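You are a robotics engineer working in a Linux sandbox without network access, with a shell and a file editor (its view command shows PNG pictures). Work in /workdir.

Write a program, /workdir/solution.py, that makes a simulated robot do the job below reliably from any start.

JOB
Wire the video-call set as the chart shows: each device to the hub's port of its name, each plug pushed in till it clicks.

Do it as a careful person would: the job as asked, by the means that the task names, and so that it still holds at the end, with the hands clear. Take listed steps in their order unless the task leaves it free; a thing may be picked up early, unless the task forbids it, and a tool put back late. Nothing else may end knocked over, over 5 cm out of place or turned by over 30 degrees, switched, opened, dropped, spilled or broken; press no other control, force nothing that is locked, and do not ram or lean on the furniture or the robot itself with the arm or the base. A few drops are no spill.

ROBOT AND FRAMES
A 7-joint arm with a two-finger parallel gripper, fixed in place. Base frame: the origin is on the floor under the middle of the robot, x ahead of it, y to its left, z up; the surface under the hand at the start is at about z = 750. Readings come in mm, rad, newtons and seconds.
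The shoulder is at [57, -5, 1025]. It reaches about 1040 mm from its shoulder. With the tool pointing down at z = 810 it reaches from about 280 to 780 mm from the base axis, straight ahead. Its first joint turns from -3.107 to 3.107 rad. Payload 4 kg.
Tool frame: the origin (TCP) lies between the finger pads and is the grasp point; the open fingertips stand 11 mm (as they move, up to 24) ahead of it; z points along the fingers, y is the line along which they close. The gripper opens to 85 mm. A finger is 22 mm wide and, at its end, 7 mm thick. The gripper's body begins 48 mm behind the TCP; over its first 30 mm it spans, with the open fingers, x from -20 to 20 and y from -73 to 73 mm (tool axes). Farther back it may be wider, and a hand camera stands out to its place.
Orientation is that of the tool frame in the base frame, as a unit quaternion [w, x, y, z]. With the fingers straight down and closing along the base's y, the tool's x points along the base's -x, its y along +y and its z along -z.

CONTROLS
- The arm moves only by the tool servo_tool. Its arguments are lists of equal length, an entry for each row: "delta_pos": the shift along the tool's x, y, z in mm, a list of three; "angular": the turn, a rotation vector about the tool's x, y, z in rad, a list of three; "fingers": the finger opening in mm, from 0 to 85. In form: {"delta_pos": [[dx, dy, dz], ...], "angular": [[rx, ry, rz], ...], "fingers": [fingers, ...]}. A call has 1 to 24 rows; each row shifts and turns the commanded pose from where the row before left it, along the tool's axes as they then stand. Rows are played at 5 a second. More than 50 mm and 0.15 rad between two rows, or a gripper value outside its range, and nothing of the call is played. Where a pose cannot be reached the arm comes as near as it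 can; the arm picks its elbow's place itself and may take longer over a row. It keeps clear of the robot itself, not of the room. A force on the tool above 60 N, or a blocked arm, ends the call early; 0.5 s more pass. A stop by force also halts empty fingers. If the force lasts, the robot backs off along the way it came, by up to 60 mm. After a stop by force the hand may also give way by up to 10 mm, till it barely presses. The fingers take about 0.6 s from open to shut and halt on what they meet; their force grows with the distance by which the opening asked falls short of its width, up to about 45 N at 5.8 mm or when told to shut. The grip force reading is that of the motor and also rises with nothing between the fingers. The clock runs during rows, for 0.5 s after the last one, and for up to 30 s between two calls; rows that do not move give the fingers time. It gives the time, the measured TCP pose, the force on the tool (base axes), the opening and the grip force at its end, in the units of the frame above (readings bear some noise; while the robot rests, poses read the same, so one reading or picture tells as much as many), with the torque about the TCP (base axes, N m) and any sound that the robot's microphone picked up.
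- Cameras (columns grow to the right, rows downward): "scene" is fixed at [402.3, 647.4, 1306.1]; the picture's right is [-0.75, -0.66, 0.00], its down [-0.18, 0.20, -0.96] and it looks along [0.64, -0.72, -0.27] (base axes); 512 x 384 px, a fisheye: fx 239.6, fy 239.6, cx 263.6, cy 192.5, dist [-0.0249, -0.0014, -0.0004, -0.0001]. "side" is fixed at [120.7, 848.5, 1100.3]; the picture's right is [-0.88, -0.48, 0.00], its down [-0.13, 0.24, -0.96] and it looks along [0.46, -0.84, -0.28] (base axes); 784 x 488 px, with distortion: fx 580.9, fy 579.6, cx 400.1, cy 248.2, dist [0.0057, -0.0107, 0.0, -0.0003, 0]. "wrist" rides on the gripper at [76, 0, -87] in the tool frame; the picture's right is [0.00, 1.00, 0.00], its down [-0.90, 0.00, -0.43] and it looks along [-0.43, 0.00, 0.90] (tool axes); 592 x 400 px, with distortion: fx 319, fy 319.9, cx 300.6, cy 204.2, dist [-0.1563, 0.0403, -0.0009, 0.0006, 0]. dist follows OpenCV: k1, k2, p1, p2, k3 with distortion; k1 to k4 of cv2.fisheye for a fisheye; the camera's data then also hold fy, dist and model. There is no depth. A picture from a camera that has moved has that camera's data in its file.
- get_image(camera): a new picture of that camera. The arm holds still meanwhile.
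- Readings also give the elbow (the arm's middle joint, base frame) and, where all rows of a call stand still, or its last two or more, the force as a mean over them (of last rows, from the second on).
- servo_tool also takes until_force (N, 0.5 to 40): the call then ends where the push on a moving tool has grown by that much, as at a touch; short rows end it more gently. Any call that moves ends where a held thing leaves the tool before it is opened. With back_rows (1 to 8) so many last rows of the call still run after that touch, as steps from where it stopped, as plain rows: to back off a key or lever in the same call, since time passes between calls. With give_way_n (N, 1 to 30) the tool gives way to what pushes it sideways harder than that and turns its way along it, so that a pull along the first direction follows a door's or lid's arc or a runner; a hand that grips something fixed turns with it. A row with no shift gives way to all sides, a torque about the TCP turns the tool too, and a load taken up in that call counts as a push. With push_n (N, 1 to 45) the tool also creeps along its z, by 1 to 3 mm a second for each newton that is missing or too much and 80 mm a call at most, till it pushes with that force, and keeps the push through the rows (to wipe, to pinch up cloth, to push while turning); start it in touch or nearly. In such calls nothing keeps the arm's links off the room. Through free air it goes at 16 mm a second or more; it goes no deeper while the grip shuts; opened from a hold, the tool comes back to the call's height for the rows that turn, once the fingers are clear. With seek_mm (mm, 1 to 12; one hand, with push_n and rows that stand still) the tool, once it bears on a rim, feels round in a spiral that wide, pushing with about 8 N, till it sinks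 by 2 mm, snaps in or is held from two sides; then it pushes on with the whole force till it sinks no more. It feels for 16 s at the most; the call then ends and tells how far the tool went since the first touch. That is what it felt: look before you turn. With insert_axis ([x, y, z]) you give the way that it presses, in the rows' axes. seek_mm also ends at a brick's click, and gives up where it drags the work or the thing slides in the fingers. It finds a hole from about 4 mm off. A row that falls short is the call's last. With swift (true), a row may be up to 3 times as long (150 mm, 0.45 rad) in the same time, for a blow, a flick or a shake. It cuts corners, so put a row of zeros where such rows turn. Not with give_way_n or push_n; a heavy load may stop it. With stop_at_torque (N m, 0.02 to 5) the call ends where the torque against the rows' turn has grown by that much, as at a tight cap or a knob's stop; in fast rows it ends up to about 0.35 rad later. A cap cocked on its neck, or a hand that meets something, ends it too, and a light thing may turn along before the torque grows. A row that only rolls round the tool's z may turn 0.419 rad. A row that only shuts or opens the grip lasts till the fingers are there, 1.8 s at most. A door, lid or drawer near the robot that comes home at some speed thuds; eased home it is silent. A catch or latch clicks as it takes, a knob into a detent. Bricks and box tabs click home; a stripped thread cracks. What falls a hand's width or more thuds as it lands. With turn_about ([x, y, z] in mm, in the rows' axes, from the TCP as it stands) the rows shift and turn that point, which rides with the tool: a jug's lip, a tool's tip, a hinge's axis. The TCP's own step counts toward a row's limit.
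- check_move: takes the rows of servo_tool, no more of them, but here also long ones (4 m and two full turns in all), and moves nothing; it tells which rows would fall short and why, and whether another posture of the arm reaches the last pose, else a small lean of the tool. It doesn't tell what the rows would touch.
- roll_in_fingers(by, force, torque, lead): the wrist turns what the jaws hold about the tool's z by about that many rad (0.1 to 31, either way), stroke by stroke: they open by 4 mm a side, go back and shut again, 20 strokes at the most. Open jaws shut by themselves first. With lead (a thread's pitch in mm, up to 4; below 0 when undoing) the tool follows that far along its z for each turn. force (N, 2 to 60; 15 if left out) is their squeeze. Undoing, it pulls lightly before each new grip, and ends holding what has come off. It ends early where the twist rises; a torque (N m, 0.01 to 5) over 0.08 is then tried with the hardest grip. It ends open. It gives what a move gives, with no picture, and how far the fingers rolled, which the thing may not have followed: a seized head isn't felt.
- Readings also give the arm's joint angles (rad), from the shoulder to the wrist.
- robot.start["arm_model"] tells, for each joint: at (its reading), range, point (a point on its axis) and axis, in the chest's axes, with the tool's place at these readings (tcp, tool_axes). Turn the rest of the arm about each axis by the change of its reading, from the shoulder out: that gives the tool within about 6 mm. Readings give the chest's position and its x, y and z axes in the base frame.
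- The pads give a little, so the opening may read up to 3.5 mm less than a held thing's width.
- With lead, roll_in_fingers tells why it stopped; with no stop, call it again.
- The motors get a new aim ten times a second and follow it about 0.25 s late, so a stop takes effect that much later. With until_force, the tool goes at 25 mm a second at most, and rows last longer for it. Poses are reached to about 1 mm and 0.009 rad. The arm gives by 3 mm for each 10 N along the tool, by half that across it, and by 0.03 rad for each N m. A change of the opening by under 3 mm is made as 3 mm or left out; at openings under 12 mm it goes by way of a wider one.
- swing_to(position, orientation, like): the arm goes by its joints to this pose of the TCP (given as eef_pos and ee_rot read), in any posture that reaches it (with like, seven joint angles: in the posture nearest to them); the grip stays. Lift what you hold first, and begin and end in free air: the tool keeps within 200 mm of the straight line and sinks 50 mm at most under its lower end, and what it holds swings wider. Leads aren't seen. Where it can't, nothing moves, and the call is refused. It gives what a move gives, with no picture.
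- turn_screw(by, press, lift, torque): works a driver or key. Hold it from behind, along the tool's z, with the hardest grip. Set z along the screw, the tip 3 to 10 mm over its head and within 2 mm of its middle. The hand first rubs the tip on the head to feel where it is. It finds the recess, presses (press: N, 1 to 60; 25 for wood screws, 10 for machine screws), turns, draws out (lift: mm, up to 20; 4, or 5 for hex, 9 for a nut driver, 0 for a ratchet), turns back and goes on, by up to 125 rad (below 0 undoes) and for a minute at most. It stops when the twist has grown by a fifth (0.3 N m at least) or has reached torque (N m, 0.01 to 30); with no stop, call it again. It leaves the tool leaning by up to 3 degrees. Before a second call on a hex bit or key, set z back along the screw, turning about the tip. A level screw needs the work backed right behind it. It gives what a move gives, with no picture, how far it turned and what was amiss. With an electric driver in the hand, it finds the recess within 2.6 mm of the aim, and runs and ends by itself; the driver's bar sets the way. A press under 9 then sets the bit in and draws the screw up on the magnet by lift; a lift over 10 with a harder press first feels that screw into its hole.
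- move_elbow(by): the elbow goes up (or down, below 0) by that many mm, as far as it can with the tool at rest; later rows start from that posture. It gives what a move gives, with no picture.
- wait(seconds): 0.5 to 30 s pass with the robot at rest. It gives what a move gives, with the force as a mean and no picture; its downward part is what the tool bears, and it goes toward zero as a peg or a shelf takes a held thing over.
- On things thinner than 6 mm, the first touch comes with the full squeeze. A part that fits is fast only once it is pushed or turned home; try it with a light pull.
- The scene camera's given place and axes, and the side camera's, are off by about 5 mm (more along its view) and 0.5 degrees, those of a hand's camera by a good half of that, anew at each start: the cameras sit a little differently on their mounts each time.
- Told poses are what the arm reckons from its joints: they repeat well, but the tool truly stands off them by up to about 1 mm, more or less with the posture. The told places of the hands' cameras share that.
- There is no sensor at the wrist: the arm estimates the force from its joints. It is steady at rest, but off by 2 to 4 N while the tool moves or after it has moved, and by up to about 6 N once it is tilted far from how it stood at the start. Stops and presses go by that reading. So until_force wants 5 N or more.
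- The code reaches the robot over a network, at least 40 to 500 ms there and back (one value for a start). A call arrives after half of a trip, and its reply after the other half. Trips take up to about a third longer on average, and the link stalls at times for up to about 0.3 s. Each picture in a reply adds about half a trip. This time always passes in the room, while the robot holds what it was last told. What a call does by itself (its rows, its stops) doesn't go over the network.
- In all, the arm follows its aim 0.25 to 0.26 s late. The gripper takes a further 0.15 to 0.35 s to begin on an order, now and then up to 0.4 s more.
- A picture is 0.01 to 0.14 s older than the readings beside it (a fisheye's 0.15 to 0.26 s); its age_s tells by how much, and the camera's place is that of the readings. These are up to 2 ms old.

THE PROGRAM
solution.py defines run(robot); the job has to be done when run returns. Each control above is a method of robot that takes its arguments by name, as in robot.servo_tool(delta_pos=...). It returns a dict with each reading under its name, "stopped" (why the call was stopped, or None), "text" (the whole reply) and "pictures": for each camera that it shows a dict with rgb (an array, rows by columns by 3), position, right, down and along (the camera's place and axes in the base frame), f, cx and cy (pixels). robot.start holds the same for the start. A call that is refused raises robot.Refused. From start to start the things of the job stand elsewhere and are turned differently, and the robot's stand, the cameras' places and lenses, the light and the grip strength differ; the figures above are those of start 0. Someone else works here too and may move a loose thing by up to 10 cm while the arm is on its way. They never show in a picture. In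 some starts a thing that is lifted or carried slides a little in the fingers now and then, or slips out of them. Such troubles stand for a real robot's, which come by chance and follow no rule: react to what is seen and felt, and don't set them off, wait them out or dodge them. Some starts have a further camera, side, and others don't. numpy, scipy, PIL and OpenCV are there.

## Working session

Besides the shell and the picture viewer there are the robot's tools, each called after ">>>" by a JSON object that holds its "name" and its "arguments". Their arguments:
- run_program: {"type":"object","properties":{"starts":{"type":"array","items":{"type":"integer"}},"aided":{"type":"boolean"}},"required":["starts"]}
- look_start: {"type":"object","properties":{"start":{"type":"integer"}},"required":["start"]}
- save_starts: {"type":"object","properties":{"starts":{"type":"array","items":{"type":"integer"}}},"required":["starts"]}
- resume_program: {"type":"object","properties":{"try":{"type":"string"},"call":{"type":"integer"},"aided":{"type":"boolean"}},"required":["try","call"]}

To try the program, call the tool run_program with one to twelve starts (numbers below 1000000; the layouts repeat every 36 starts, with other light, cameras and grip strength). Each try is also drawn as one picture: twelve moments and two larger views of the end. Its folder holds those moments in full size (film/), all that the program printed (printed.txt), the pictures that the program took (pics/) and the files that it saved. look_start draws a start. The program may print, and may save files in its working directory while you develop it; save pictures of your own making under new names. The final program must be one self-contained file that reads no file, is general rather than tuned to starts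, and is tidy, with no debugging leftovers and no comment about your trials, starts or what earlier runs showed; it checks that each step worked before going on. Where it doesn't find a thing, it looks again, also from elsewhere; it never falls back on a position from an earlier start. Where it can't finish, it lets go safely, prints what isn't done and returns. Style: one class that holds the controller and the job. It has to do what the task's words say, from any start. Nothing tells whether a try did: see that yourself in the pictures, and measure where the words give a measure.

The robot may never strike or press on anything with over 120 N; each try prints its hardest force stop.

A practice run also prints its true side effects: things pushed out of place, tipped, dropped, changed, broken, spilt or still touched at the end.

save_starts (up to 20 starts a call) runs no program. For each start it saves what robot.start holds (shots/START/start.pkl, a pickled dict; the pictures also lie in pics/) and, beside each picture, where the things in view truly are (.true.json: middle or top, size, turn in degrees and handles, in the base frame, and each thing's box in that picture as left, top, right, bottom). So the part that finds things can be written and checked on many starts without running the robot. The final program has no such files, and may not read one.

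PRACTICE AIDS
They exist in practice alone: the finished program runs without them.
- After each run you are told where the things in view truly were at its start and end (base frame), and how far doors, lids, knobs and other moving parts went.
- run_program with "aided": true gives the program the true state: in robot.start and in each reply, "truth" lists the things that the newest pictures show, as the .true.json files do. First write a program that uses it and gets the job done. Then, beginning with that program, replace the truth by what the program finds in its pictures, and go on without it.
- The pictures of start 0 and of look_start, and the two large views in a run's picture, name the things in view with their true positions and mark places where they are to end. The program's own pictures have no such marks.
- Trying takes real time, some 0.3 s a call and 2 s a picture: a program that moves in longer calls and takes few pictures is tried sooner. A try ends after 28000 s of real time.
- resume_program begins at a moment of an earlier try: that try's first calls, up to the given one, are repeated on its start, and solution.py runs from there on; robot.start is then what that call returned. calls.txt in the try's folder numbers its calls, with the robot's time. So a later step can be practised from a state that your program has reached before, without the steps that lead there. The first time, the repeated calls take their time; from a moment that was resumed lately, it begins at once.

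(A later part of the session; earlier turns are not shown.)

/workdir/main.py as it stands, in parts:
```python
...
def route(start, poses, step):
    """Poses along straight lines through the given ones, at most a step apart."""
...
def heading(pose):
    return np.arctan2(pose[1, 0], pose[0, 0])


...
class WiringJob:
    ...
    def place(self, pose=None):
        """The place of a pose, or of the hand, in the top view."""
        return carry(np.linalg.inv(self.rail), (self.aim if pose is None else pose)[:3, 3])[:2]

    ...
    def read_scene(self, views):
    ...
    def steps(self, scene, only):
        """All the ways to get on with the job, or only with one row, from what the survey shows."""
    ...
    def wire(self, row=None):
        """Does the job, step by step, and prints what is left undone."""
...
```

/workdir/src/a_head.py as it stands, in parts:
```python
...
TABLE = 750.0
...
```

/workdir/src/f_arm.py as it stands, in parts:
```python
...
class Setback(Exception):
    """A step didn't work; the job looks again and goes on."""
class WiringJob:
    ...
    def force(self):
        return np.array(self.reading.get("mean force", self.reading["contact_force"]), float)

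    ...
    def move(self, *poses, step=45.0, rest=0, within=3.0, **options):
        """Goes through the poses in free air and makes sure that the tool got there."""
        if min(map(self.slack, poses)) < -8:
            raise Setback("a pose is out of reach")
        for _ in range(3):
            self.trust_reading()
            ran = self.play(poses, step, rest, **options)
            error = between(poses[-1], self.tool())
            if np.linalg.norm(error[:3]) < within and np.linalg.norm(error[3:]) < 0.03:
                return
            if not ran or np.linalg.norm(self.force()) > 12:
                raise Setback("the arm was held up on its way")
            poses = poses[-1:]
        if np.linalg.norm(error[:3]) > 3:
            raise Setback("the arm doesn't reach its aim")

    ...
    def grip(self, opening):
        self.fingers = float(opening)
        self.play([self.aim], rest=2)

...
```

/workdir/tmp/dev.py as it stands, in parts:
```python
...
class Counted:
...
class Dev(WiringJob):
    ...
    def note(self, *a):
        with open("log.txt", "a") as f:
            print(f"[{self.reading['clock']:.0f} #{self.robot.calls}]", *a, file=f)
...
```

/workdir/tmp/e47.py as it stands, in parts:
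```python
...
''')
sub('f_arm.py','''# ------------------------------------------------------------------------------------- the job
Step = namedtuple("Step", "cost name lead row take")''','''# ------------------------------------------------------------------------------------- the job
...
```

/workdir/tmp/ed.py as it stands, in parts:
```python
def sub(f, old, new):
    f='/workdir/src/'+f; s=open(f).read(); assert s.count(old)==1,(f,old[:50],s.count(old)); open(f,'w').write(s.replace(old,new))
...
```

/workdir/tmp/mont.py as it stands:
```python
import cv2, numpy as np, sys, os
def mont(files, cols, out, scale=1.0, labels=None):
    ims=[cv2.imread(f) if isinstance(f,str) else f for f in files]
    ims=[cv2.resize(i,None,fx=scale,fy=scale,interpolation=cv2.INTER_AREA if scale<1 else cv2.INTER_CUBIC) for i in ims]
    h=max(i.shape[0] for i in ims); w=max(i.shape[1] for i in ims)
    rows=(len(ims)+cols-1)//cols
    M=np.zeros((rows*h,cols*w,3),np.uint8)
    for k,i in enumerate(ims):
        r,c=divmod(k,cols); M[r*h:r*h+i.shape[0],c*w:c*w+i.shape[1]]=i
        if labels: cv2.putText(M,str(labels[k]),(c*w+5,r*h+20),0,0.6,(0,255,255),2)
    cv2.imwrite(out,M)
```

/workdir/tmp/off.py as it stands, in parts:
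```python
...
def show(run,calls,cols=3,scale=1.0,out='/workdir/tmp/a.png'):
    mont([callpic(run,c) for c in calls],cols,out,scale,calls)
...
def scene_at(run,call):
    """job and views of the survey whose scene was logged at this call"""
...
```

```bash
cd /workdir/runs && grep -h "STOP" 0[1-4]*/log.txt | sed -E "s/.*STOP ('[^']*'|None).*/\1/" | sed -E 's/[0-9.]+/N/g' | sort | uniq -c | sort -rn | head; grep -B3 "held up" 03[6-9]*/log.txt 04[01]*/log.txt | cut -c1-230 | head -40
```

```text
     52 None
      4 'stopped in row N: the arm was blocked; the commanded pose is now the measured one'
      3 'stopped in row N: the force on the tool passed its limit at N N (the readings are from after the stop); the commanded pose is now the measured one'
      2 'stopped in row N: the held thing left the tool; the commanded pose is now the measured one'
036_start27/log.txt-[732 #395] scene [('red', [([-83.0, 279.0], -0.4, 1.1)], 68, ['SPEAKER'], 345.0)]
036_start27/log.txt-[732 #395] steps [(0.0, 'plug', 'red', 'SPEAKER'), (1.5, 'tug', 'red', 'SPEAKER'), (3.4, 'plug', 'red', 'SPEAKER'), (8.0, 'drag', 'red', None)] None
036_start27/log.txt-[738 #396]    STOP None eef_pos: [388.0, 369.4, 826.2] / contact_force: [-1.3, -2.9, 3.6] / finger_gap: 22.5 / grip_force: 0.1 / joint angles: [1.913, 0.951, 0.96, 2.265, -0.133, -0.223, -1.819] / out of reach,
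036_start27/log.txt:[738 #396] SETBACK the arm was held up on its way
--
036_start28/log.txt-[924 #462] 3d green [0.159, -0.074, -0.76, -0.044, -0.014, 0.002] 0.87 -0.014
036_start28/log.txt-[927 #464] gap 16.0 39.0 [0.03 1.62 1.63] [-0.094  0.224  0.092 -0.001 -0.     0.004] [ 0. -0.  0.  0.  0. -0.]
036_start28/log.txt-[930 #466]    STOP 'stopped in row 6: the held thing left the tool; the commanded pose is now the measured one' eef_pos: [592.9, 32.5, 836.5] / contact_force: [0.2, 1.3, 1.1] / finger_gap: 0.0 / grip_force: 31.
036_start28/log.txt:[930 #466] SETBACK the arm was held up on its way
--
038_start2035/log.txt-[457 #223] scene [('red', [([-114.0, -13.0], 0.1, 1.1), ([-107.0, -69.0], 0.1, 1.0)], 67, ['SPEAKER'], None), ('blue', [([-102.0, 170.0], -0.7, 1.2)], 68, ['MIC 1'], 265.0), ('yellow', [([-88.0, 350.0], -0.1,
038_start2035/log.txt-[457 #223] steps [(0.0, 'plug', 'blue', 'MIC 1'), (1.4, 'tug', 'blue', 'MIC 1'), (3.7, 'plug', 'blue', 'MIC 1'), (8.0, 'drag', 'blue', None)]
038_start2035/log.txt-[463 #224]    STOP None eef_pos: [374.7, 283.7, 859.2] / contact_force: [-1.1, 0.1, 1.8] / finger_gap: 24.7 / grip_force: 0.1 / joint angles: [1.962, 0.78, 1.084, 2.347, 1.197, 0.005, -3.032] / out of reach, 
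038_start2035/log.txt:[463 #224] SETBACK the arm was held up on its way 
--
038_start2035/log.txt-[528 #257] scene [('red', [([-114.0, -13.0], 0.1, 1.2), ([-107.0, -69.0], 0.1, 1.1)], 67, ['SPEAKER'], None), ('blue', [([-128.0, 182.0], -0.9, 1.2)], 67, ['MIC 1'], 265.0), ('yellow', [([-88.0, 350.0], -0.1,
038_start2035/log.txt-[528 #257] steps [(1.5, 'plug', 'blue', 'MIC 1'), (2.8, 'tug', 'blue', 'MIC 1'), (5.4, 'plug', 'blue', 'MIC 1'), (8.0, 'drag', 'blue', None)]
038_start2035/log.txt-[534 #258]    STOP None eef_pos: [353.2, 316.6, 823.3] / contact_force: [-1.0, 0.4, 0.2] / finger_gap: 25.2 / grip_force: 0.0 / joint angles: [1.918, 0.909, 0.766, 2.1, 0.698, 0.45, -3.063] / out of reach, ap
038_start2035/log.txt:[534 #258] SETBACK the arm was held up on its way 
--
039_start2035/log.txt-[457 #223] scene [('red', [([-114.0, -12.0], 0.1, 1.1), ([-107.0, -69.0], 0.1, 1.1)], 67, ['SPEAKER'], None), ('blue', [([-102.0, 170.0], -0.7, 1.2)], 68, ['MIC 1'], 265.0), ('yellow', [([-88.0, 351.0], -0.1,
039_start2035/log.txt-[457 #223] steps [(0.0, 'plug', 'blue', 'MIC 1'), (1.4, 'tug', 'blue', 'MIC 1'), (3.7, 'plug', 'blue', 'MIC 1'), (8.0, 'drag', 'blue', None)]
039_start2035/log.txt-[463 #224]    STOP None eef_pos: [374.8, 283.2, 860.1] / contact_force: [-1.4, 0.1, 1.4] / finger_gap: 24.7 / grip_force: 0.0 / joint angles: [1.974, 0.791, 1.107, 2.354, 1.173, -0.014, -3.005] / out of reach
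039_start2035/log.txt:[463 #224] SETBACK the arm was held up on its way 
--
040_start2035/log.txt-[457 #223] scene [('red', [([-114.0, -13.0], 0.1, 1.1), ([-106.0, -69.0], 0.1, 1.0)], 67, ['SPEAKER'], None), ('blue', [([-102.0, 170.0], -0.7, 1.2)], 68, ['MIC 1'], 265.0), ('yellow', [([-88.0, 350.0], -0.1,
040_start2035/log.txt-[457 #223] steps [(0.0, 'plug', 'blue', 'MIC 1'), (1.4, 'tug', 'blue', 'MIC 1'), (3.7, 'plug', 'blue', 'MIC 1'), (8.0, 'drag', 'blue', None)]
040_start2035/log.txt-[463 #224]    STOP None eef_pos: [374.0, 283.5, 860.8] / contact_force: [-1.0, -1.6, 0.3] / finger_gap: 24.5 / grip_force: 0.0 / joint angles: [1.97, 0.782, 1.1, 2.353, 0.951, -0.007, -2.78] / out of reach, a
040_start2035/log.txt:[463 #224] SETBACK the arm was held up on its way 
```

```bash
cd /workdir/tmp && python3 - <<'E'
from ed import *
sub('f_arm.py','''            if not ran or np.linalg.norm(self.force()) > 12:
''','''            if "left the tool" in str(self.reading["stopped"]):
                raise Setback("what the hand held slipped out")
            if not ran or np.linalg.norm(self.force()) > 12:
''')
E
cat > drop.py <<'E'

class Dropper(Dev):
    limit = 60
    def travel(self, *poses, step=42.0, rest=1, **options):
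        if not hasattr(self, "rng"):
            self.rng, self.drops = np.random.default_rng(int(abs(self.rail[0, 3]) * 1000)), 0
        import sys
        caller = sys._getframe(1).f_code.co_name
        chance = dict(shift_lead=0.2, line_up=0.05).get(caller, 0)
        if self.fingers == 0 and self.drops < 4 and self.rng.random() < chance:
            path = route(self.aim, poses, step)
            path = path[:self.rng.integers(1, len(path) + 1)]
            super().travel(*path, step=step, rest=0, **options)
            self.drops += 1
            self.note("DROP", caller, self.place().round(), round(self.aim[2, 3] - TABLE))
            self.grip(self.reading["finger_gap"] + 10)
            self.way_back = []
            raise Setback("test drop")
        super().travel(*poses, step=step, rest=rest, **options)

def run(robot):
    j = Dropper(Counted(robot))
    try:
        j.wire()
    except Exception:
        j.note(traceback.format_exc()); print(traceback.format_exc()[-200:])
    print("home", len(j.home), "rounds", getattr(j, "rounds", 0), "drops", j.drops)
E
cd .. && ./mk.sh tmp/dev.py tmp/drop.py
```

```text
(no output)
```

>>> {"name": "run_program", "arguments": {"starts": [60001,60006,60011,60016,60021,60026,60031,60036]}}

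```text
start 60001: the program ran to its end; ended at 984 s after 522 calls; force stops 0; side effects: call speaker lead a on the floor; call speaker lead b on the floor; picture: runs/047_start60001/film.png
truly, at the start (base frame, mm): red lead middle [521.0, -78.0, 753.0]; red plug middle [623.0, -56.0, 756.0], turned -93.0 degrees; red plug middle [620.0, -112.0, 756.0], turned -93.0 degrees; blue lead middle [558.0, 62.0, 753.0]; blue plug middle [661.0, 56.0, 756.0], turned -109.0 degrees; blue plug middle [642.0, 3.0, 756.0], turned -109.0 degrees; yellow lead middle [549.0, 329.0, 752.0]; yellow plug middle [624.0, 397.0, 755.0], turned -64.0 degrees; yellow plug middle [648.0, 347.0, 755.0], turned -64.0 degrees; green lead middle [545.0, -307.0, 752.0]; green plug middle [646.0, -298.0, 755.0], turned -101.0 degrees; green plug middle [635.0, -353.0, 755.0], turned -101.0 degrees; blue lead middle [508.0, -254.0, 754.0]; blue plug middle [597.0, -203.0, 756.0], turned -78.0 degrees; blue plug middle [611.0, -258.0, 757.0], turned -76.0 degrees; white lead middle [465.0, 201.0, 752.0]
truly, at the end (base frame, mm): red lead middle [302.0, 45.0, 5.0]; red plug middle [382.0, -1.0, 6.0], turned 88.0 degrees; red plug middle [418.0, 56.0, 6.0], turned 83.0 degrees; blue lead middle [608.0, 164.0, 769.0]; blue plug middle [698.0, 264.0, 786.0], turned -89.0 degrees; blue plug middle [698.0, 66.0, 786.0], turned -91.0 degrees; yellow lead middle [604.0, 104.0, 766.0]; yellow plug middle [696.0, 184.0, 786.0], turned -88.0 degrees; yellow plug middle [696.0, 22.0, 786.0], turned -92.0 degrees; green lead middle [604.0, -103.0, 768.0]; green plug middle [696.0, -23.0, 786.0], turned -89.0 degrees; green plug middle [696.0, -185.0, 785.0], turned -91.0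 degrees; blue lead middle [609.0, -166.0, 766.0]; blue plug middle [698.0, -67.0, 786.0], turned -89.0 degrees; blue plug middle [698.0, -264.0, 786.0], turned -92.0 degrees; white lead middle [614.0, -228.0, 770.0]
Looking again, since test drop.
Looking again, since test drop.
Looking again, since test drop.
Looking again, since test drop.
Looking again, since there is no good way to go on from this view.
Looking again, since there is no good way to go on from this view.
Looking again, since there is no good way to go on from this view.
Looking again, since there is no good way to go on from this view.
Looking again, since there is no good way to go on from this view.
Looking again, since there is no good way to go on from this view.
Looking again, since there is no good way to go on from this view.
Looking again, since there is no good way to go on from this view.
Looking again, since there is no good way to go on from this view.
Looking again, since there is no good way to go on from this view.
Looking again, since there is no good way to go on from this view.
Not done or not checked: SPEAKER.
home 10 rounds 31 drops 4

start 60006: the program ran to its end; ended at 969 s after 456 calls; force stops 0; side effects: none; picture: runs/047_start60006/film.png
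truly, at the start (base frame, mm): red lead middle [541.0, -18.0, 755.0]; red plug middle [634.0, 15.0, 757.0], turned -88.0 degrees; red plug middle [647.0, -43.0, 757.0], turned -89.0 degrees; blue lead middle [541.0, 45.0, 754.0]; blue plug middle [614.0, 115.0, 756.0], turned -61.0 degrees; blue plug middle [643.0, 67.0, 756.0], turned -62.0 degrees; yellow lead middle [564.0, 481.0, 752.0]; yellow plug middle [665.0, 470.0, 755.0], turned -112.0 degrees; yellow plug middle [644.0, 418.0, 755.0], turned -112.0 degrees; green lead middle [547.0, -345.0, 752.0]; green plug middle [636.0, -295.0, 755.0], turned -77.0 degrees; green plug middle [649.0, -350.0, 755.0], turned -77.0 degrees; blue lead middle [548.0, -85.0, 753.0]; blue plug middle [644.0, -121.0, 756.0], turned -125.0 degrees; blue plug middle [612.0, -167.0, 756.0], turned -125.0 degrees; white lead middle [538.0, 327.0, 753.0]
truly, at the end (base frame, mm): red lead middle [616.0, 277.0, 767.0]; red plug middle [698.0, 395.0, 786.0], turned -90.0 degrees; red plug middle [699.0, 160.0, 786.0], turned -91.0 degrees; blue lead middle [608.0, 217.0, 769.0]; blue plug middle [698.0, 315.0, 786.0], turned -90.0 degrees; blue plug middle [698.0, 116.0, 786.0], turned -91.0 degrees; yellow lead middle [604.0, 153.0, 766.0]; yellow plug middle [696.0, 235.0, 786.0], turned -89.0 degrees; yellow plug middle [696.0, 72.0, 786.0], turned -90.0 degrees; green lead middle [604.0, -54.0, 768.0]; green plug middle [696.0, 27.0, 787.0], turned -89.0 degrees; green plug middle [696.0, -134.0, 786.0], turned -92.0 degrees; blue lead middle [609.0, -115.0, 766.0]; blue plug middle [698.0, -17.0, 786.0], turned -90.0 degrees; blue plug middle [698.0, -215.0, 786.0], turned -92.0 degrees; white lead middle [614.0, -178.0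, 772.0]
Looking again, since test drop.
Looking again, since test drop.
Looking again, since test drop.
Looking again, since test drop.
All six leads are wired.
home 12 rounds 21 drops 4

start 60011: the program ran to its end; ended at 1002 s after 512 calls; force stops 0; side effects: none; picture: runs/047_start60011/film.png
truly, at the start (base frame, mm): red lead middle [458.0, -24.0, 753.0]; red plug middle [547.0, 35.0, 756.0], turned -71.0 degrees; red plug middle [565.0, -18.0, 756.0], turned -71.0 degrees; blue lead middle [421.0, 94.0, 753.0]; blue plug middle [508.0, 150.0, 756.0], turned -72.0 degrees; blue plug middle [525.0, 97.0, 756.0], turned -72.0 degrees; yellow lead middle [440.0, 489.0, 752.0]; yellow plug middle [535.0, 456.0, 755.0], turned -125.0 degrees; yellow plug middle [503.0, 410.0, 755.0], turned -125.0 degrees; green lead middle [467.0, -144.0, 752.0]; green plug middle [562.0, -177.0, 755.0], turned -125.0 degrees; green plug middle [531.0, -223.0, 755.0], turned -126.0 degrees; blue lead middle [385.0, -130.0, 753.0]; blue plug middle [472.0, -74.0, 756.0], turned -73.0 degrees; blue plug middle [488.0, -128.0, 758.0], turned -73.0 degrees; white lead middle [374.0, 291.0, 752.0]
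truly, at the end (base frame, mm): red lead middle [512.0, 329.0, 771.0]; red plug middle [599.0, 445.0, 786.0], turned -90.0 degrees; red plug middle [598.0, 210.0, 786.0], turned -91.0 degrees; blue lead middle [509.0, 265.0, 766.0]; blue plug middle [598.0, 364.0, 786.0], turned -89.0 degrees; blue plug middle [598.0, 166.0, 786.0], turned -91.0 degrees; yellow lead middle [504.0, 204.0, 767.0]; yellow plug middle [596.0, 285.0, 786.0], turned -89.0 degrees; yellow plug middle [596.0, 122.0, 786.0], turned -92.0 degrees; green lead middle [504.0, -4.0, 767.0]; green plug middle [596.0, 77.0, 786.0], turned -88.0 degrees; green plug middle [596.0, -85.0, 786.0], turned -91.0 degrees; blue lead middle [509.0, -66.0, 766.0]; blue plug middle [598.0, 33.0, 786.0], turned -88.0 degrees; blue plug middle [598.0, -165.0, 786.0], turned -91.0 degrees; white lead middle [515.0, -128.0, 772.0]
Looking again, since test drop.
Looking again, since test drop.
Looking again, since test drop.
Looking again, since test drop.
All six leads are wired.
home 12 rounds 24 drops 4

start 60016: the program ran to its end; ended at 893 s after 490 calls; force stops 0; side effects: none; picture: runs/047_start60016/film.png
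truly, at the start (base frame, mm): red lead middle [374.0, 141.0, 753.0]; red plug middle [478.0, 138.0, 756.0], turned -107.0 degrees; red plug middle [461.0, 85.0, 756.0], turned -107.0 degrees; blue lead middle [394.0, 251.0, 753.0]; blue plug middle [496.0, 241.0, 756.0], turned -112.0 degrees; blue plug middle [476.0, 188.0, 756.0], turned -112.0 degrees; yellow lead middle [396.0, 396.0, 754.0]; yellow plug middle [454.0, 479.0, 755.0], turned -53.0 degrees; yellow plug middle [490.0, 435.0, 755.0], turned -51.0 degrees; green lead middle [367.0, -237.0, 752.0]; green plug middle [442.0, -169.0, 755.0], turned -64.0 degrees; green plug middle [467.0, -220.0, 755.0], turned -64.0 degrees; blue lead middle [413.0, -27.0, 753.0]; blue plug middle [500.0, 28.0, 756.0], turned -74.0 degrees; blue plug middle [516.0, -26.0, 756.0], turned -74.0 degrees; white lead middle [394.0, 378.0, 753.0]
truly, at the end (base frame, mm): red lead middle [464.0, 378.0, 774.0]; red plug middle [549.0, 495.0, 786.0], turned -89.0 degrees; red plug middle [549.0, 260.0, 786.0], turned -91.0 degrees; blue lead middle [459.0, 314.0, 764.0]; blue plug middle [548.0, 414.0, 786.0], turned -88.0 degrees; blue plug middle [548.0, 216.0, 786.0], turned -92.0 degrees; yellow lead middle [454.0, 252.0, 767.0]; yellow plug middle [546.0, 335.0, 786.0], turned -89.0 degrees; yellow plug middle [546.0, 172.0, 786.0], turned -92.0 degrees; green lead middle [454.0, 46.0, 767.0]; green plug middle [546.0, 127.0, 786.0], turned -89.0 degrees; green plug middle [546.0, -35.0, 786.0], turned -91.0 degrees; blue lead middle [459.0, -16.0, 766.0]; blue plug middle [548.0, 83.0, 786.0], turned -89.0 degrees; blue plug middle [548.0, -115.0, 786.0], turned -90.0 degrees; white lead middle [465.0, -78.0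, 776.0]
Looking again, since test drop.
Looking again, since test drop.
Looking again, since test drop.
Looking again, since test drop.
All six leads are wired.
home 12 rounds 22 drops 4

start 60021: the program ran to its end; ended at 1080 s after 576 calls; force stops 0; side effects: none; picture: runs/047_start60021/film.png
truly, at the start (base frame, mm): red lead middle [513.0, -6.0, 753.0]; red plug middle [615.0, 15.0, 756.0], turned -97.0 degrees; red plug middle [609.0, -41.0, 756.0], turned -93.0 degrees; blue lead middle [465.0, 94.0, 753.0]; blue plug middle [569.0, 111.0, 756.0], turned -92.0 degrees; blue plug middle [558.0, 76.0, 756.0], turned -85.0 degrees; yellow lead middle [449.0, 379.0, 754.0]; yellow plug middle [554.0, 399.0, 755.0], turned -92.0 degrees; yellow plug middle [538.0, 338.0, 756.0], turned -96.0 degrees; green lead middle [387.0, -287.0, 748.0]; green plug middle [477.0, -242.0, 756.0], turned -79.0 degrees; green plug middle [488.0, -298.0, 755.0], turned -80.0 degrees; blue lead middle [469.0, -209.0, 753.0]; blue plug middle [545.0, -138.0, 756.0], turned -63.0 degrees; blue plug middle [570.0, -188.0, 756.0], turned -62.0 degrees; white lead middle [457.0, 273.0, 753.0]
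truly, at the end (base frame, mm): red lead middle [565.0, 277.0, 774.0]; red plug middle [649.0, 160.0, 786.0], turned 89.0 degrees; red plug middle [649.0, 394.0, 786.0], turned 91.0 degrees; blue lead middle [558.0, 220.0, 768.0]; blue plug middle [648.0, 314.0, 786.0], turned -88.0 degrees; blue plug middle [648.0, 116.0, 786.0], turned -91.0 degrees; yellow lead middle [556.0, 145.0, 768.0]; yellow plug middle [646.0, 235.0, 786.0], turned -90.0 degrees; yellow plug middle [646.0, 72.0, 786.0], turned -91.0 degrees; green lead middle [554.0, -53.0, 767.0]; green plug middle [646.0, 27.0, 786.0], turned -90.0 degrees; green plug middle [646.0, -135.0, 786.0], turned -92.0 degrees; blue lead middle [557.0, -116.0, 770.0]; blue plug middle [648.0, -17.0, 786.0], turned -89.0 degrees; blue plug middle [648.0, -215.0, 786.0], turned -92.0 degrees; white lead middle [564.0, -178.0, 773.0]
Looking again, since test drop.
Looking again, since test drop.
Looking again, since test drop.
Looking again, since test drop.
Looking again, since the yellow lead isn't where it was.
Looking again, since there is no good way to go on from this view.
All six leads are wired.
home 12 rounds 27 drops 4

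start 60026: the program ran to its end; ended at 1105 s after 609 calls; force stops 0; side effects: none; picture: runs/047_start60026/film.png
truly, at the start (base frame, mm): red lead middle [502.0, -133.0, 753.0]; red plug middle [599.0, -94.0, 756.0], turned -84.0 degrees; red plug middle [605.0, -150.0, 756.0], turned -84.0 degrees; blue lead middle [484.0, 14.0, 753.0]; blue plug middle [563.0, 80.0, 756.0], turned -66.0 degrees; blue plug middle [586.0, 29.0, 756.0], turned -66.0 degrees; yellow lead middle [478.0, 300.0, 752.0]; yellow plug middle [569.0, 344.0, 755.0], turned -80.0 degrees; yellow plug middle [579.0, 289.0, 755.0], turned -80.0 degrees; green lead middle [520.0, -259.0, 754.0]; green plug middle [616.0, -292.0, 755.0], turned -125.0 degrees; green plug middle [584.0, -338.0, 755.0], turned -125.0 degrees; blue lead middle [480.0, -173.0, 755.0]; blue plug middle [575.0, -209.0, 757.0], turned -127.0 degrees; blue plug middle [545.0, -255.0, 756.0], turned -127.0 degrees; white lead middle [433.0, 198.0, 752.0]
truly, at the end (base frame, mm): red lead middle [564.0, 228.0, 771.0]; red plug middle [648.0, 345.0, 786.0], turned -90.0 degrees; red plug middle [649.0, 110.0, 786.0], turned -91.0 degrees; blue lead middle [559.0, 166.0, 766.0]; blue plug middle [648.0, 264.0, 786.0], turned -88.0 degrees; blue plug middle [648.0, 66.0, 786.0], turned -92.0 degrees; yellow lead middle [554.0, 103.0, 767.0]; yellow plug middle [646.0, 185.0, 786.0], turned -89.0 degrees; yellow plug middle [646.0, 22.0, 786.0], turned -91.0 degrees; green lead middle [554.0, -104.0, 767.0]; green plug middle [646.0, -23.0, 786.0], turned -89.0 degrees; green plug middle [646.0, -185.0, 786.0], turned -91.0 degrees; blue lead middle [559.0, -166.0, 766.0]; blue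 plug middle [648.0, -67.0, 786.0], turned -90.0 degrees; blue plug middle [648.0, -265.0, 786.0], turned -91.0 degrees; white lead middle [565.0, -228.0, 770.0]
Looking again, since test drop.
Looking again, since the yellow plug isn't in its port.
Looking again, since test drop.
Looking again, since there is no good way to go on from this view.
Looking again, since test drop.
Looking again, since test drop.
All six leads are wired.
home 12 rounds 28 drops 4

start 60031: the program ran to its end; ended at 1137 s after 541 calls; force stops 0; side effects: none; picture: runs/047_start60031/film.png
truly, at the start (base frame, mm): red lead middle [355.0, 50.0, 752.0]; red plug middle [451.0, 89.0, 756.0], turned -84.0 degrees; red plug middle [457.0, 33.0, 756.0], turned -84.0 degrees; blue lead middle [363.0, 218.0, 753.0]; blue plug middle [466.0, 209.0, 757.0], turned -111.0 degrees; blue plug middle [446.0, 156.0, 756.0], turned -111.0 degrees; yellow lead middle [379.0, 485.0, 752.0]; yellow plug middle [478.0, 505.0, 755.0], turned -95.0 degrees; yellow plug middle [473.0, 449.0, 755.0], turned -95.0 degrees; green lead middle [366.0, -234.0, 754.0]; green plug middle [464.0, -259.0, 755.0], turned -120.0 degrees; green plug middle [436.0, -307.0, 755.0], turned -120.0 degrees; blue lead middle [331.0, -153.0, 752.0]; blue plug middle [412.0, -89.0, 756.0], turned -67.0 degrees; blue plug middle [434.0, -141.0, 756.0], turned -67.0 degrees; white lead middle [401.0, 280.0, 754.0]
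truly, at the end (base frame, mm): red lead middle [465.0, 328.0, 771.0]; red plug middle [549.0, 445.0, 786.0], turned -89.0 degrees; red plug middle [549.0, 210.0, 786.0], turned -91.0 degrees; blue lead middle [459.0, 266.0, 766.0]; blue plug middle [548.0, 365.0, 786.0], turned -88.0 degrees; blue plug middle [548.0, 166.0, 786.0], turned -91.0 degrees; yellow lead middle [453.0, 200.0, 767.0]; yellow plug middle [545.0, 283.0, 786.0], turned -85.0 degrees; yellow plug middle [546.0, 122.0, 786.0], turned -90.0 degrees; green lead middle [454.0, -4.0, 767.0]; green plug middle [546.0, 77.0, 786.0], turned -89.0 degrees; green plug middle [546.0, -85.0, 786.0], turned -91.0 degrees; blue lead middle [458.0, -66.0, 770.0]; blue plug middle [547.0, 34.0, 786.0], turned -90.0 degrees; blue plug middle [548.0, -165.0, 786.0], turned -91.0 degrees; white lead middle [465.0, -128.0, 777.0]
Looking again, since test drop.
Looking again, since test drop.
Looking again, since test drop.
Looking again, since test drop.
All six leads are wired.
home 12 rounds 26 drops 4

start 60036: the program ran to its end; ended at 1058 s after 535 calls; force stops 0; side effects: none; picture: runs/047_start60036/film.png
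truly, at the start (base frame, mm): red lead middle [524.0, -18.0, 754.0]; red plug middle [586.0, 68.0, 756.0], turned -51.0 degrees; red plug middle [617.0, 21.0, 756.0], turned -51.0 degrees; blue lead middle [559.0, 177.0, 754.0]; blue plug middle [662.0, 181.0, 756.0], turned -103.0 degrees; blue plug middle [649.0, 127.0, 756.0], turned -103.0 degrees; yellow lead middle [541.0, 517.0, 752.0]; yellow plug middle [637.0, 485.0, 755.0], turned -125.0 degrees; yellow plug middle [605.0, 439.0, 755.0], turned -125.0 degrees; green lead middle [437.0, -216.0, 748.0]; green plug middle [538.0, -213.0, 755.0], turned -104.0 degrees; green plug middle [524.0, -267.0, 755.0], turned -104.0 degrees; blue lead middle [542.0, -79.0, 754.0]; blue plug middle [645.0, -95.0, 756.0], turned -114.0 degrees; blue plug middle [620.0, -146.0, 756.0], turned -116.0 degrees; white lead middle [526.0, 239.0, 753.0]
truly, at the end (base frame, mm): red lead middle [614.0, 328.0, 772.0]; red plug middle [699.0, 445.0, 786.0], turned -90.0 degrees; red plug middle [699.0, 210.0, 786.0], turned -91.0 degrees; blue lead middle [610.0, 265.0, 770.0]; blue plug middle [698.0, 166.0, 786.0], turned 90.0 degrees; blue plug middle [699.0, 365.0, 786.0], turned 90.0 degrees; yellow lead middle [604.0, 202.0, 768.0]; yellow plug middle [696.0, 284.0, 786.0], turned -88.0 degrees; yellow plug middle [696.0, 122.0, 787.0], turned -91.0 degrees; green lead middle [604.0, -3.0, 767.0]; green plug middle [696.0, 77.0, 786.0], turned -89.0 degrees; green plug middle [696.0, -85.0, 786.0], turned -91.0 degrees; blue lead middle [609.0, -65.0, 766.0]; blue plug middle [698.0, 33.0, 786.0], turned -89.0 degrees; blue plug middle [698.0, -165.0, 786.0], turned -92.0 degrees; white lead middle [617.0, -130.0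, 775.0]
Looking again, since test drop.
Looking again, since test drop.
Looking again, since test drop.
Looking again, since test drop.
Looking again, since the arm was held up on its way.
All six leads are wired.
home 12 rounds 26 drops 4
```

```bash
cd /workdir/runs && grep -E "DROP|steps|SETBACK" 047_start60001/log.txt | sed -E "s/array//g; s/\), \(/ | /g; s/'//g" | cut -c1-130 | head -22; echo; grep -B22 "isn't in its port" 047_start60026/log.txt | grep -v joints | cut -c1-170; echo; grep -E "seat yellow|DROP" 047_start60031/log.txt; grep -B8 -m1 "seat yellow 185" 047_start60031/log.txt | cut -c1-170; grep -B2 "held up" 047_start60036/log.txt | cut -c1-420
```

```text
[51 #29] steps [(1.8, plug, blue, MIC 2 | 2.7, plug, blue, MIC 2 | 2.8, carry, blue, MIC 2 | 4.6, carry, yellow, CAMERA | 4.6, car
[99 #52] steps [(0.0, plug, blue, MIC 2 | 1.2, tug, blue, MIC 2 | 3.5, plug, blue, MIC 2 | 8.2, drag, blue, None)]
[143 #80] steps [(4.6, carry, yellow, CAMERA | 4.6, carry, blue, MIC 1 | 5.0, carry, red, SPEAKER | 5.1, carry, white, POWER | 5.2
[190 #93] steps [(0.8, plug, yellow, CAMERA | 1.1, plug, yellow, CAMERA | 5.2, carry, yellow, CAMERA)]
[222 #114] steps [(0.0, plug, yellow, CAMERA | 1.8, tug, yellow, CAMERA | 3.1, plug, yellow, CAMERA | 8.8, drag, yellow, None)]
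[262 #141] steps [(4.7, carry, blue, MIC 1 | 4.9, carry, red, SPEAKER | 5.1, carry, white, POWER | 5.2, carry, green, PANEL | 10.8
[288 #148] DROP shift_lead [-140.  105.] 255
[290 #149] SETBACK test drop 
[302 #158] steps [(5.1, carry, white, POWER | 5.2, carry, red, SPEAKER | 5.2, carry, green, PANEL | 5.9, plug, blue, MIC 1 | 6.3, 
[355 #172] steps [(5.0, plug, white, POWER | 7.5, carry, white, POWER)]
[389 #193] steps [(0.0, plug, white, POWER | 1.2, tug, white, POWER | 3.8, plug, white, POWER | 8.2, drag, white, None)]
[429 #219] steps [(4.1, carry, blue, MIC 1 | 4.6, carry, red, SPEAKER | 5.3, plug, blue, MIC 1 | 8.1, carry, green, PANEL | 12.4, 
[472 #232] steps [(2.5, plug, blue, MIC 1 | 2.6, plug, blue, MIC 1 | 6.0, carry, blue, MIC 1)]
[518 #259] steps [(0.0, plug, blue, MIC 1 | 1.6, tug, blue, MIC 1 | 3.1, plug, blue, MIC 1 | 8.0, drag, blue, None)]
[563 #291] steps [(4.4, carry, red, SPEAKER | 8.2, carry, green, PANEL | 12.4, plug, green, PANEL | 14.1, tug, red, None | 14.4, d
[581 #297] DROP shift_lead [-217.  -80.] 164
[583 #298] SETBACK test drop 
[595 #307] steps [(6.0, carry, red, SPEAKER | 8.2, carry, green, PANEL | 12.4, plug, green, PANEL | 14.1, tug, red, None | 14.3, d
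[623 #314] DROP shift_lead [-145.  268.] 255
[624 #315] SETBACK test drop 
[640 #325] steps [(4.5, carry, green, PANEL | 9.9, carry, red, SPEAKER | 11.0, tug, red, None | 11.0, draw, red, None | 11.7, draw
[666 #332] DROP shift_lead [-162.  -92.] 255

[249 #128]   push [ 6.  -0.2  1.3] tip [ 1.6 -0.1  2.5] F [-11.3  -1.7   5. ] rot [ 0.004 -0.002 -0.007] 20.1 []
[250 #129]   push [10.  -0.4  2.6] tip [ 1.7 -0.1  2.3] F [-17.4  -2.    6.2] rot [ 0.005 -0.006  0.006] 20.1 []
[256 #134] probe -0.4 -0.8 tip [ 1.7 -0.5 -1.5] F [-2.1 -0.3 -4. ]
[258 #135]   push [ 6.  -0.   0.6] tip [ 1.8 -0.4 -1.9] F [-10.5  -1.8  -2.3] rot [-0.003 -0.002  0.001] 20.1 []
[260 #136]   push [10.  -0.3  1. ] tip [ 2.1 -0.1 -3. ] F [-17.2  -2.2  -0.8] rot [-0.003 -0.008  0.001] 20.1 []
[266 #141] probe 1.3 1.1 tip [1.7 1.3 0.1] F [-2.6  0.4  3.7]
[267 #142]   push [6.  0.1 1.5] tip [1.6 1.1 0.1] F [-11.7   0.8   4.7] rot [-0.001 -0.012  0.002] 20.1 []
[269 #143]   push [10.   0.1  2.8] tip [1.7 1.1 0.1] F [-18.1  -0.    5.9] rot [-0.    -0.008  0.008] 20.1 []
[274 #147] probe -1.4 1.1 tip [ 1.8 -0.9 -0.3] F [-1.8  1.  -0.1]
[275 #148]   push [6.  0.1 1.1] tip [ 1.8 -1.3 -0.4] F [-10.8   0.6   0.7] rot [-0.005 -0.006  0.003] 20.1 []
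[277 #149]   push [10.   0.2  1.9] tip [ 1.8 -1.3 -0.5] F [-17.6   0.7   1.9] rot [-0.001 -0.008  0.002] 20.1 []
[282 #153] probe 0 5 tip [1.9 0.7 4. ] F [-1.5  0.9 -0.1]
[283 #154]   push [6.  0.1 1.1] tip [1.7 0.5 4.1] F [-11.4   0.7   2. ] rot [-0.001 -0.01   0.002] 20.1 []
[285 #155]   push [10.   0.2  2. ] tip [1.9 0.6 4.2] F [-17.4   0.1   3.7] rot [ 0.004 -0.008  0.007] 20.1 []
[290 #159] probe 0 -3 tip [ 3.6  0.4 -4. ] F [-1.3 -0.2 -0.3]
[292 #160]   push [ 6. -0.  1.] tip [ 3.9  0.3 -4. ] F [-9.4 -0.3 -0.2] rot [-0.    -0.011 -0.   ] 20.1 []
[293 #161]   push [10.  -0.1  1.7] tip [ 3.9  0.4 -4. ] F [-15.7  -1.1   2.1] rot [-0.003 -0.011  0.001] 20.1 []
[295 #162]   push [14.  -0.2  2.7] tip [ 4.1  0.3 -4.4] F [-21.8  -0.1   3.5] rot [-0.001 -0.009  0.004] 20.1 []
[296 #163]   push [18.  -0.2  3.8] tip [ 4.7  0.6 -5.7] F [-26.7  -1.1   2.5] rot [ 0.002 -0.011  0.007] 20.1 []
[298 #164]   push [22.  -0.3  4.9] tip [ 5.2  1.1 -6.4] F [-31.7  -2.    2.7] rot [ 0.001 -0.009 -0.002] 20.1 []
[299 #165]   push [26.  -0.6  5.9] tip [ 5.5  0.9 -7.6] F [-35.2  -2.3   2.5] rot [ 0.004 -0.011 -0.001] 20.1 []
[304 #169] seat yellow 22.0 -1.6 0.02
[304 #169] SETBACK the yellow plug isn't in its port 

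[196 #86] DROP shift_lead [-112.  206.] 66
[524 #241] DROP line_up [-87. -86.] 86
[561 #260] DROP shift_lead [ -82. -153.] 52
[645 #303] DROP shift_lead [-173.  136.] 166
[881 #412] seat yellow 185.0 1.3 0.93
[916 #434] seat yellow 22.0 0.2 0.92
[1105 #520] seat yellow 185.0 1.2 0.92
[1111 #526] seat yellow 22.0 0.6 0.92
[854 #395] steps [(2.2, 'plug', 'yellow', 'CAMERA'), (2.3, 'plug', 'yellow', 'CAMERA'), (6.3, 'carry', 'yellow', 'CAMERA')]
[862 #399] take yellow [-57. 186.] 0.0 moved [-1. -1.] 1.21 share 0.91
[862 #399] 3d yellow [-0.137, -0.018, 0.161, -0.029, 0.033, 0.0] 0.92 0.033
[866 #401] gap 20.1 31.8 [ 0.   -0.52  0.12] [-0.155  0.574  0.195  0.006  0.003 -0.002] [0. 0. 0. 0. 0. 0.]
[869 #404] in hand [-0.299 -0.372 -0.     0.    -0.     0.019] 0.78 free [0] 0 rail [ 0.019  0.141  0.299 -0.    -0.     0.   ] 112
[873 #406] probe 0 1.1 tip [ 3.7 -0.1  0.4] F [ 1.8 -0.4  0.2]
[875 #407]   push [ 6.  -0.   1.1] tip [ 3.8 -0.   0.3] F [-8.8 -2.   2.5] rot [-0.001 -0.011 -0.004] 20.1 []
[877 #408]   push [10.  -0.3  2.1] tip [ 7.5 -0.1  0.4] F [-10.8   0.3  -1.2] rot [0.004 0.004 0.001] 20.1 ['snap']
[881 #412] seat yellow 185.0 1.3 0.93
[821 #407] gap 13.2 39.8 [-0.17 -1.2  -0.87] [-0.587 -0.035 -0.021  0.001 -0.002  0.002] [-0.  0.  0. -0. -0. -0.]
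[825 #408]    STOP None eef_pos: [536.6, -145.8, 801.0] / contact_force: [3.9, -0.3, -1.4] / finger_gap: 13.2 / grip_force: 39.6 / joint angles: [0.051, 1.412, 1.492, 1.211, -1.36, 2.049, -3.058] / out of reach, approached as far as the arm can: row 12 (row 12: joint 6, 7 at its end (1 is at the shoulder); short by 2.0 mm and 0.07 rad) / joints allow a turn about the tool's z of: [0.0, -6.283]
[825 #408] SETBACK the arm was held up on its way 
```

```bash
cd /workdir/runs && grep -E "scene|DROP|steps|SETBACK|pinch" 047_start60001/log.txt | sed -E "s/array//g; s/\), \(/ | /g; s/'//g" | awk -F'[#\\]]' '$2>=332 && $2<420' | cut -c1-210; echo; grep -v joints 047_start60026/log.txt | awk -F'[#\\]]' '($2>=100 && $2<=128) || ($2>=169 && $2<=215)' | cut -c1-190 | grep -v push; cd ../tmp; python3 -c "
from off import *
r='047_start60026'
calls=[int(l.split()[0]) for l in open(f'/workdir/runs/{r}/calls.txt') if 'get_image' in l]
c=[k for k in calls if 100<k<=175]; print(c)
show(r,c[:6],cols=3,scale=0.9)
"
```

```text
[666 #332] DROP shift_lead [-162.  -92.] 255
[667 #333] SETBACK test drop 
[679 #342] scene [(red, [([-113.0, 283.0], 2.3, 1.1 | [-126.0, 232.0], 2.4, 1.0)], 65, [SPEAKER], None | green, [([-176.0, -45.0], 0.1, 1.3 | [-187.0, -119.0], -0.1, 1.2)], 67, [PANEL], None)]
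[679 #342] steps [(2.2, plug, green, PANEL | 2.6, plug, green, PANEL | 6.9, carry, green, PANEL | 9.7, carry, red, SPEAKER | 10.8, tug, red, None | 11.0, draw, red, None | 12.0, draw, red, None)]
[720 #364] scene [(red, [([-128.0, 237.0], 2.4, 1.1 | [-113.0, 290.0], 2.6, 0.9)], 67, [SPEAKER], None | green, [([-170.0, -122.0], -1.3, 1.2)], 67, [PANEL], -22.0)]
[720 #364] steps [(0.0, plug, green, PANEL | 1.2, tug, green, PANEL | 4.3, plug, green, PANEL | 8.0, drag, green, None)]
[766 #393] scene [(red, [([-126.0, 232.0], 2.4, 1.1 | [-113.0, 283.0], 2.3, 1.1)], 65, [SPEAKER], None)]
[766 #393] steps [(6.7, carry, red, SPEAKER | 10.8, tug, red, None | 11.0, draw, red, None | 11.7, draw, red, None | 13.0, drag, red, None | 20.3, plug, red, SPEAKER)]
[772 #395] pinch red [-51. 134.] shift [-0.3 -1.5] 0.61
[777 #398] pinched 1.9 40.5 [-3.12 -2.52  4.81]
[816 #407] scene []
[816 #407] steps []
[816 #407] SETBACK there is no good way to go on from this view 
[827 #416] scene []
[827 #416] steps []
[827 #416] SETBACK there is no good way to go on from this view 

[182 #100] pinched 3.3 44.5 [ 2.29 -0.42  2.35]
[198 #102] carried 3.3 [-0.23 -0.6   1.22]
[206 #105] checkpoint [66.0, 265.0]
[216 #107] unwound [-0.033  0.4   -0.522  1.712  0.225  1.089  1.016] [0.304, 0.333, -0.035, 1.571, 0.014, 1.239, -0.344]
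[218 #109] scene [('red', [([-64.0, -94.0], 0.1, 1.1), ([-59.0, -151.0], 0.1, 1.0)], 67, ['SPEAKER'], None), ('blue', [([-87.0, -215.0], -0.7, 1.1), ([-116.0, -262.0], -0.8, 0.9)], 69, ['MIC
[218 #109] steps [(3.1, 'plug', 'yellow', 'CAMERA'), (6.0, 'carry', 'yellow', 'CAMERA')]
[226 #113] take yellow [-49. 122.] -0.06 moved [-0.5  0. ] 1.3 share 0.89
[226 #113] 3d yellow [-0.407, 0.087, 1.859, 0.037, 0.143, -0.003] 0.92 0.143
[230 #115] gap 20.1 45.3 [-1.12  0.81  0.86] [ 0.132  0.259  0.141 -0.001  0.003  0.003] [ 0.  0. -0.  0.  0. -0.]
[234 #118] in hand [ 1.003  0.059 -0.     0.    -0.     0.01 ] 0.79 free [0] 0 rail [ 0.058 -0.106  0.344 -0.    -0.     0.   ] 166
[238 #120] probe 0 1.1 tip [1.4 0.7 1.3] F [-0.6 -0.5 -0. ]
[247 #127] probe -0.4 2.8 tip [1.6 0.1 2.3] F [-0.6 -1.8  1.7]
[304 #169] seat yellow 22.0 -1.6 0.02
[304 #169] SETBACK the yellow plug isn't in its port 
[306 #171] checkpoint [66.0, 265.0]
[316 #179] scene [('red', [([-58.0, -149.0], 0.1, 1.1), ([-64.0, -93.0], 0.1, 1.1)], 67, ['SPEAKER'], None), ('blue', [([-118.0, -253.0], -0.6, 1.3), ([-88.0, -210.0], -0.6, 1.3)], 68, ['MIC
[316 #179] steps [(5.6, 'plug', 'yellow', 'CAMERA'), (6.4, 'carry', 'yellow', 'CAMERA'), (8.9, 'carry', 'green', 'PANEL'), (10.2, 'tug', 'green', None), (10.3, 'tug', 'green', None), (10.6, 
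[327 #183] take yellow [-50. 154.] 0.61 moved [-1. -2.] 1.29 share 0.92
[327 #183] 3d yellow [-0.212, 0.01, 0.465, -0.01, 0.072, 0.002] 0.92 0.072
[331 #185] gap 20.1 44.8 [-1.87 -1.1   4.06] [-0.166 -0.531  0.494  0.002 -0.002 -0.   ] [-0. -0.  0.  0. -0. -0.]
[334 #187] DROP line_up [-73. 185.] 86
[335 #188] SETBACK test drop 
[342 #191] unwound [ 1.299  0.529  1.14   1.974 -0.735  0.419  0.246] [0.41, 0.363, -0.009, 1.524, 0.002, 1.25, -0.415]
[342 #191] checkpoint [66.0, 265.0]
[350 #199] scene [('red', [([-64.0, -92.0], 0.1, 1.1), ([-58.0, -150.0], 0.1, 1.1)], 67, ['SPEAKER'], None), ('blue', [([-117.0, -254.0], -0.6, 1.3), ([-87.0, -210.0], -0.6, 1.3)], 68, ['MIC
[350 #199] steps [(5.0, 'carry', 'yellow', 'CAMERA'), (6.1, 'plug', 'yellow', 'CAMERA'), (8.2, 'carry', 'green', 'PANEL'), (10.1, 'draw', 'yellow', None), (10.2, 'tug', 'green', None), (10.2
[360 #201] pinch yellow [-195.  124.] shift [1.5 0.3] 0.55
[364 #204] pinched 2.1 44.5 [-0.69  0.68  5.06]
[377 #206] carried 2.1 [-0.75  0.77  1.13]
[384 #209] checkpoint [66.0, 265.0]
[395 #211] unwound [ 0.024  0.079 -0.133  2.082  0.012  0.981  1.408] [0.119, 0.284, 0.021, 1.641, -0.009, 1.22, -0.094]
[397 #213] scene [('red', [([-64.0, -94.0], 0.1, 1.1), ([-58.0, -151.0], 0.1, 1.0)], 67, ['SPEAKER'], None), ('blue', [([-87.0, -215.0], -0.7, 1.1), ([-116.0, -261.0], -0.8, 0.9)], 68, ['MIC
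[397 #213] steps [(5.5, 'plug', 'yellow', 'CAMERA'), (6.2, 'plug', 'yellow', 'CAMERA'), (8.5, 'carry', 'yellow', 'CAMERA')]
[109, 111, 113, 118, 169, 173, 175]
```

View /workdir/tmp/a.png

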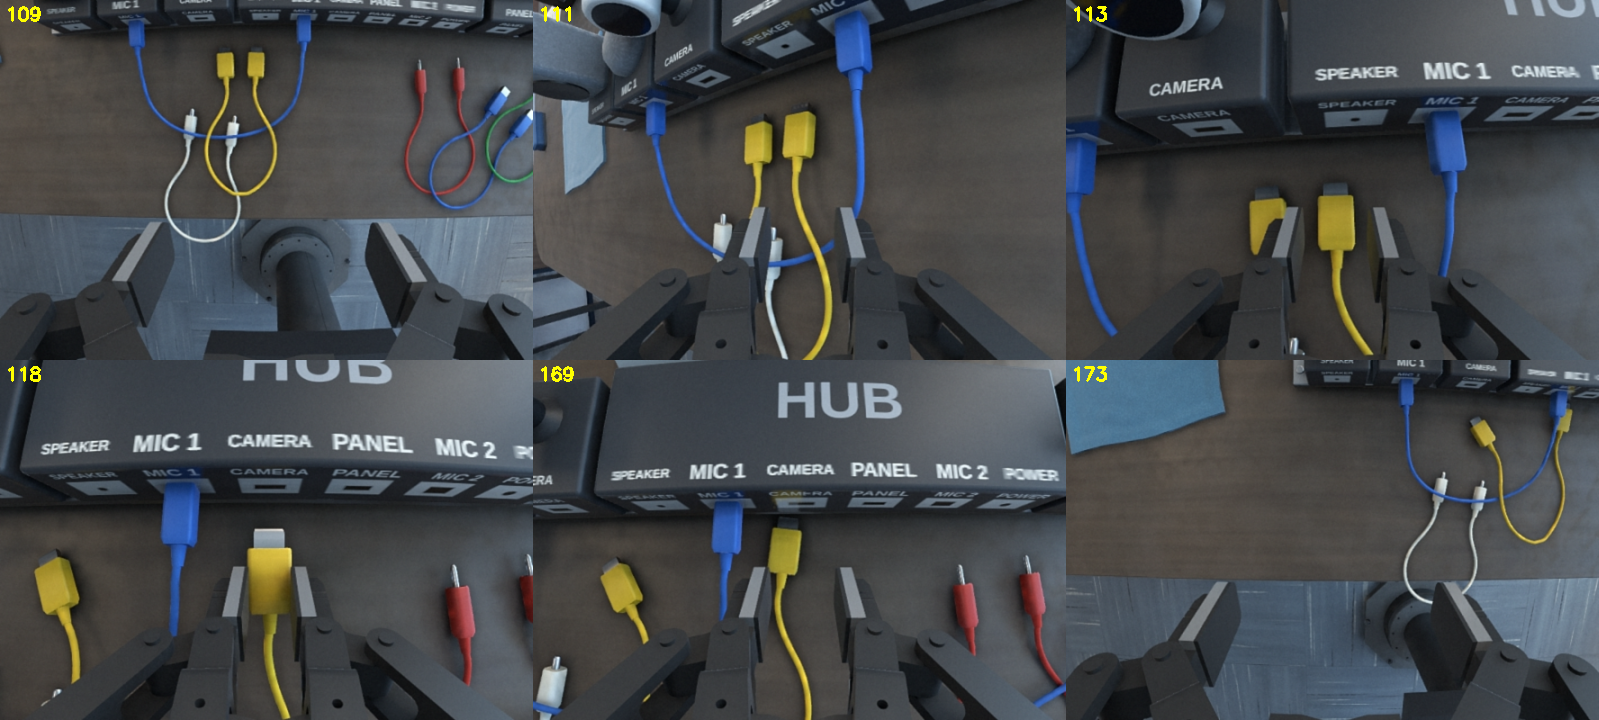

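```bash
cd /workdir/runs && grep -v joints 047_start60001/log.txt | awk -F'[#\\]]' '$2>=393 && $2<408' | cut -c1-200; sed -n 394,408p 047_start60001/calls.txt | tr '\n' ';'; ls 047_start60001/film; cd ../tmp; python3 -c "
from off import *
r='047_start60001'
j,views=scene_at(r,393)
s=j.read_scene(views)
st=sorted(j.steps(s,None),key=lambda s:s.cost)[0]
lead,index,poses,pause,spot=st.take.args
print(index,pause,spot)
for p in poses: print(j.place(p).round(), round(p[2,3]-750), round(heading(p),2), p[:3,2].round(2))
show(r,[389,391,395,405,407],cols=3,scale=0.9)
"
```

```text
[766 #393] scene [('red', [([-126.0, 232.0], 2.4, 1.1), ([-113.0, 283.0], 2.3, 1.1)], 65, ['SPEAKER'], None)]
[766 #393] steps [(6.7, 'carry', 'red', 'SPEAKER'), (10.8, 'tug', 'red', None), (11.0, 'draw', 'red', None), (11.7, 'draw', 'red', None), (13.0, 'drag', 'red', None), (20.3, 'plug', 'red', 'SPEAKER')]
[772 #395] pinch red [-51. 134.] shift [-0.3 -1.5] 0.61
[777 #398] pinched 1.9 40.5 [-3.12 -2.52  4.81]
[794 #400] carried 1.9 [-2.52 -0.17 -1.33]
[802 #403] checkpoint [-345.0, -265.0, -185.0, -110.0, -66.0, -22.0, 22.0, 66.0, 185.0, 265.0]
[814 #405] unwound [ 0.867  0.565  0.239  1.48   0.225  1.391 -2.285] [0.438, 0.384, -0.023, 1.496, 0.012, 1.265, -0.466]
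[816 #407] scene []
[816 #407] steps []
[816 #407] SETBACK there is no good way to go on from this view 
394 771.6 s servo_tool;395 771.8 s get_image;396 773.8 s servo_tool;397 775.1 s servo_tool;398 777.0 s servo_tool;399 790.0 s servo_tool;400 794.3 s servo_tool;401 799.0 s servo_tool;402 800.7 s servo_tool;403 802.2 s servo_tool;404 808.0 s servo_tool;405 814.2 s swing_to;406 816.0 s servo_tool;407 816.2 s get_image;408 817.7 s servo_tool;00_0s.png
01_42s.png
02_74s.png
03_119s.png
04_179s.png
05_222s.png
06_329s.png
07_408s.png
08_573s.png
09_790s.png
10_877s.png
11_984s.png
scene [('red', [([-126.0, 232.0], 2.4, 1.1), ([-113.0, 283.0], 2.3, 1.1)], 65, ['SPEAKER'], None)]
21 9 [-137.5  172.5]
[-54. 134.] 25 -0.2 [ 0.43 -0.09 -0.9 ]
[-55. 134.] 59 -0.2 [ 0.43 -0.09 -0.9 ]
[-62. 134.] 132 -0.2 [ 0.43 -0.09 -0.9 ]
[-76. 134.] 192 -0.2 [ 0.43 -0.09 -0.9 ]
[-95. 134.] 232 -0.2 [ 0.43 -0.09 -0.9 ]
[-118.  134.] 247 -0.2 [ 0.43 -0.09 -0.9 ]
[-118.  134.] 312 -0.2 [ 0.43 -0.09 -0.9 ]
[-140.  176.] 312 -1.57 [ 0.   -0.43 -0.9 ]
[-66. 176.] 302 -1.59 [ 0.05 -0.43 -0.9 ]
[-64. 176.] 245 -1.57 [ 0.   -0.43 -0.9 ]
[-121.  176.] 237 -1.57 [ 0.   -0.43 -0.9 ]
[-178.  176.] 210 -1.57 [ 0.   -0.43 -0.9 ]
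[-225.  176.] 167 -1.57 [ 0.   -0.43 -0.9 ]
[-258.  176.] 111 -1.57 [ 0.   -0.43 -0.9 ]
[-274.  176.] 39 -1.57 [ 0.   -0.43 -0.9 ]
```

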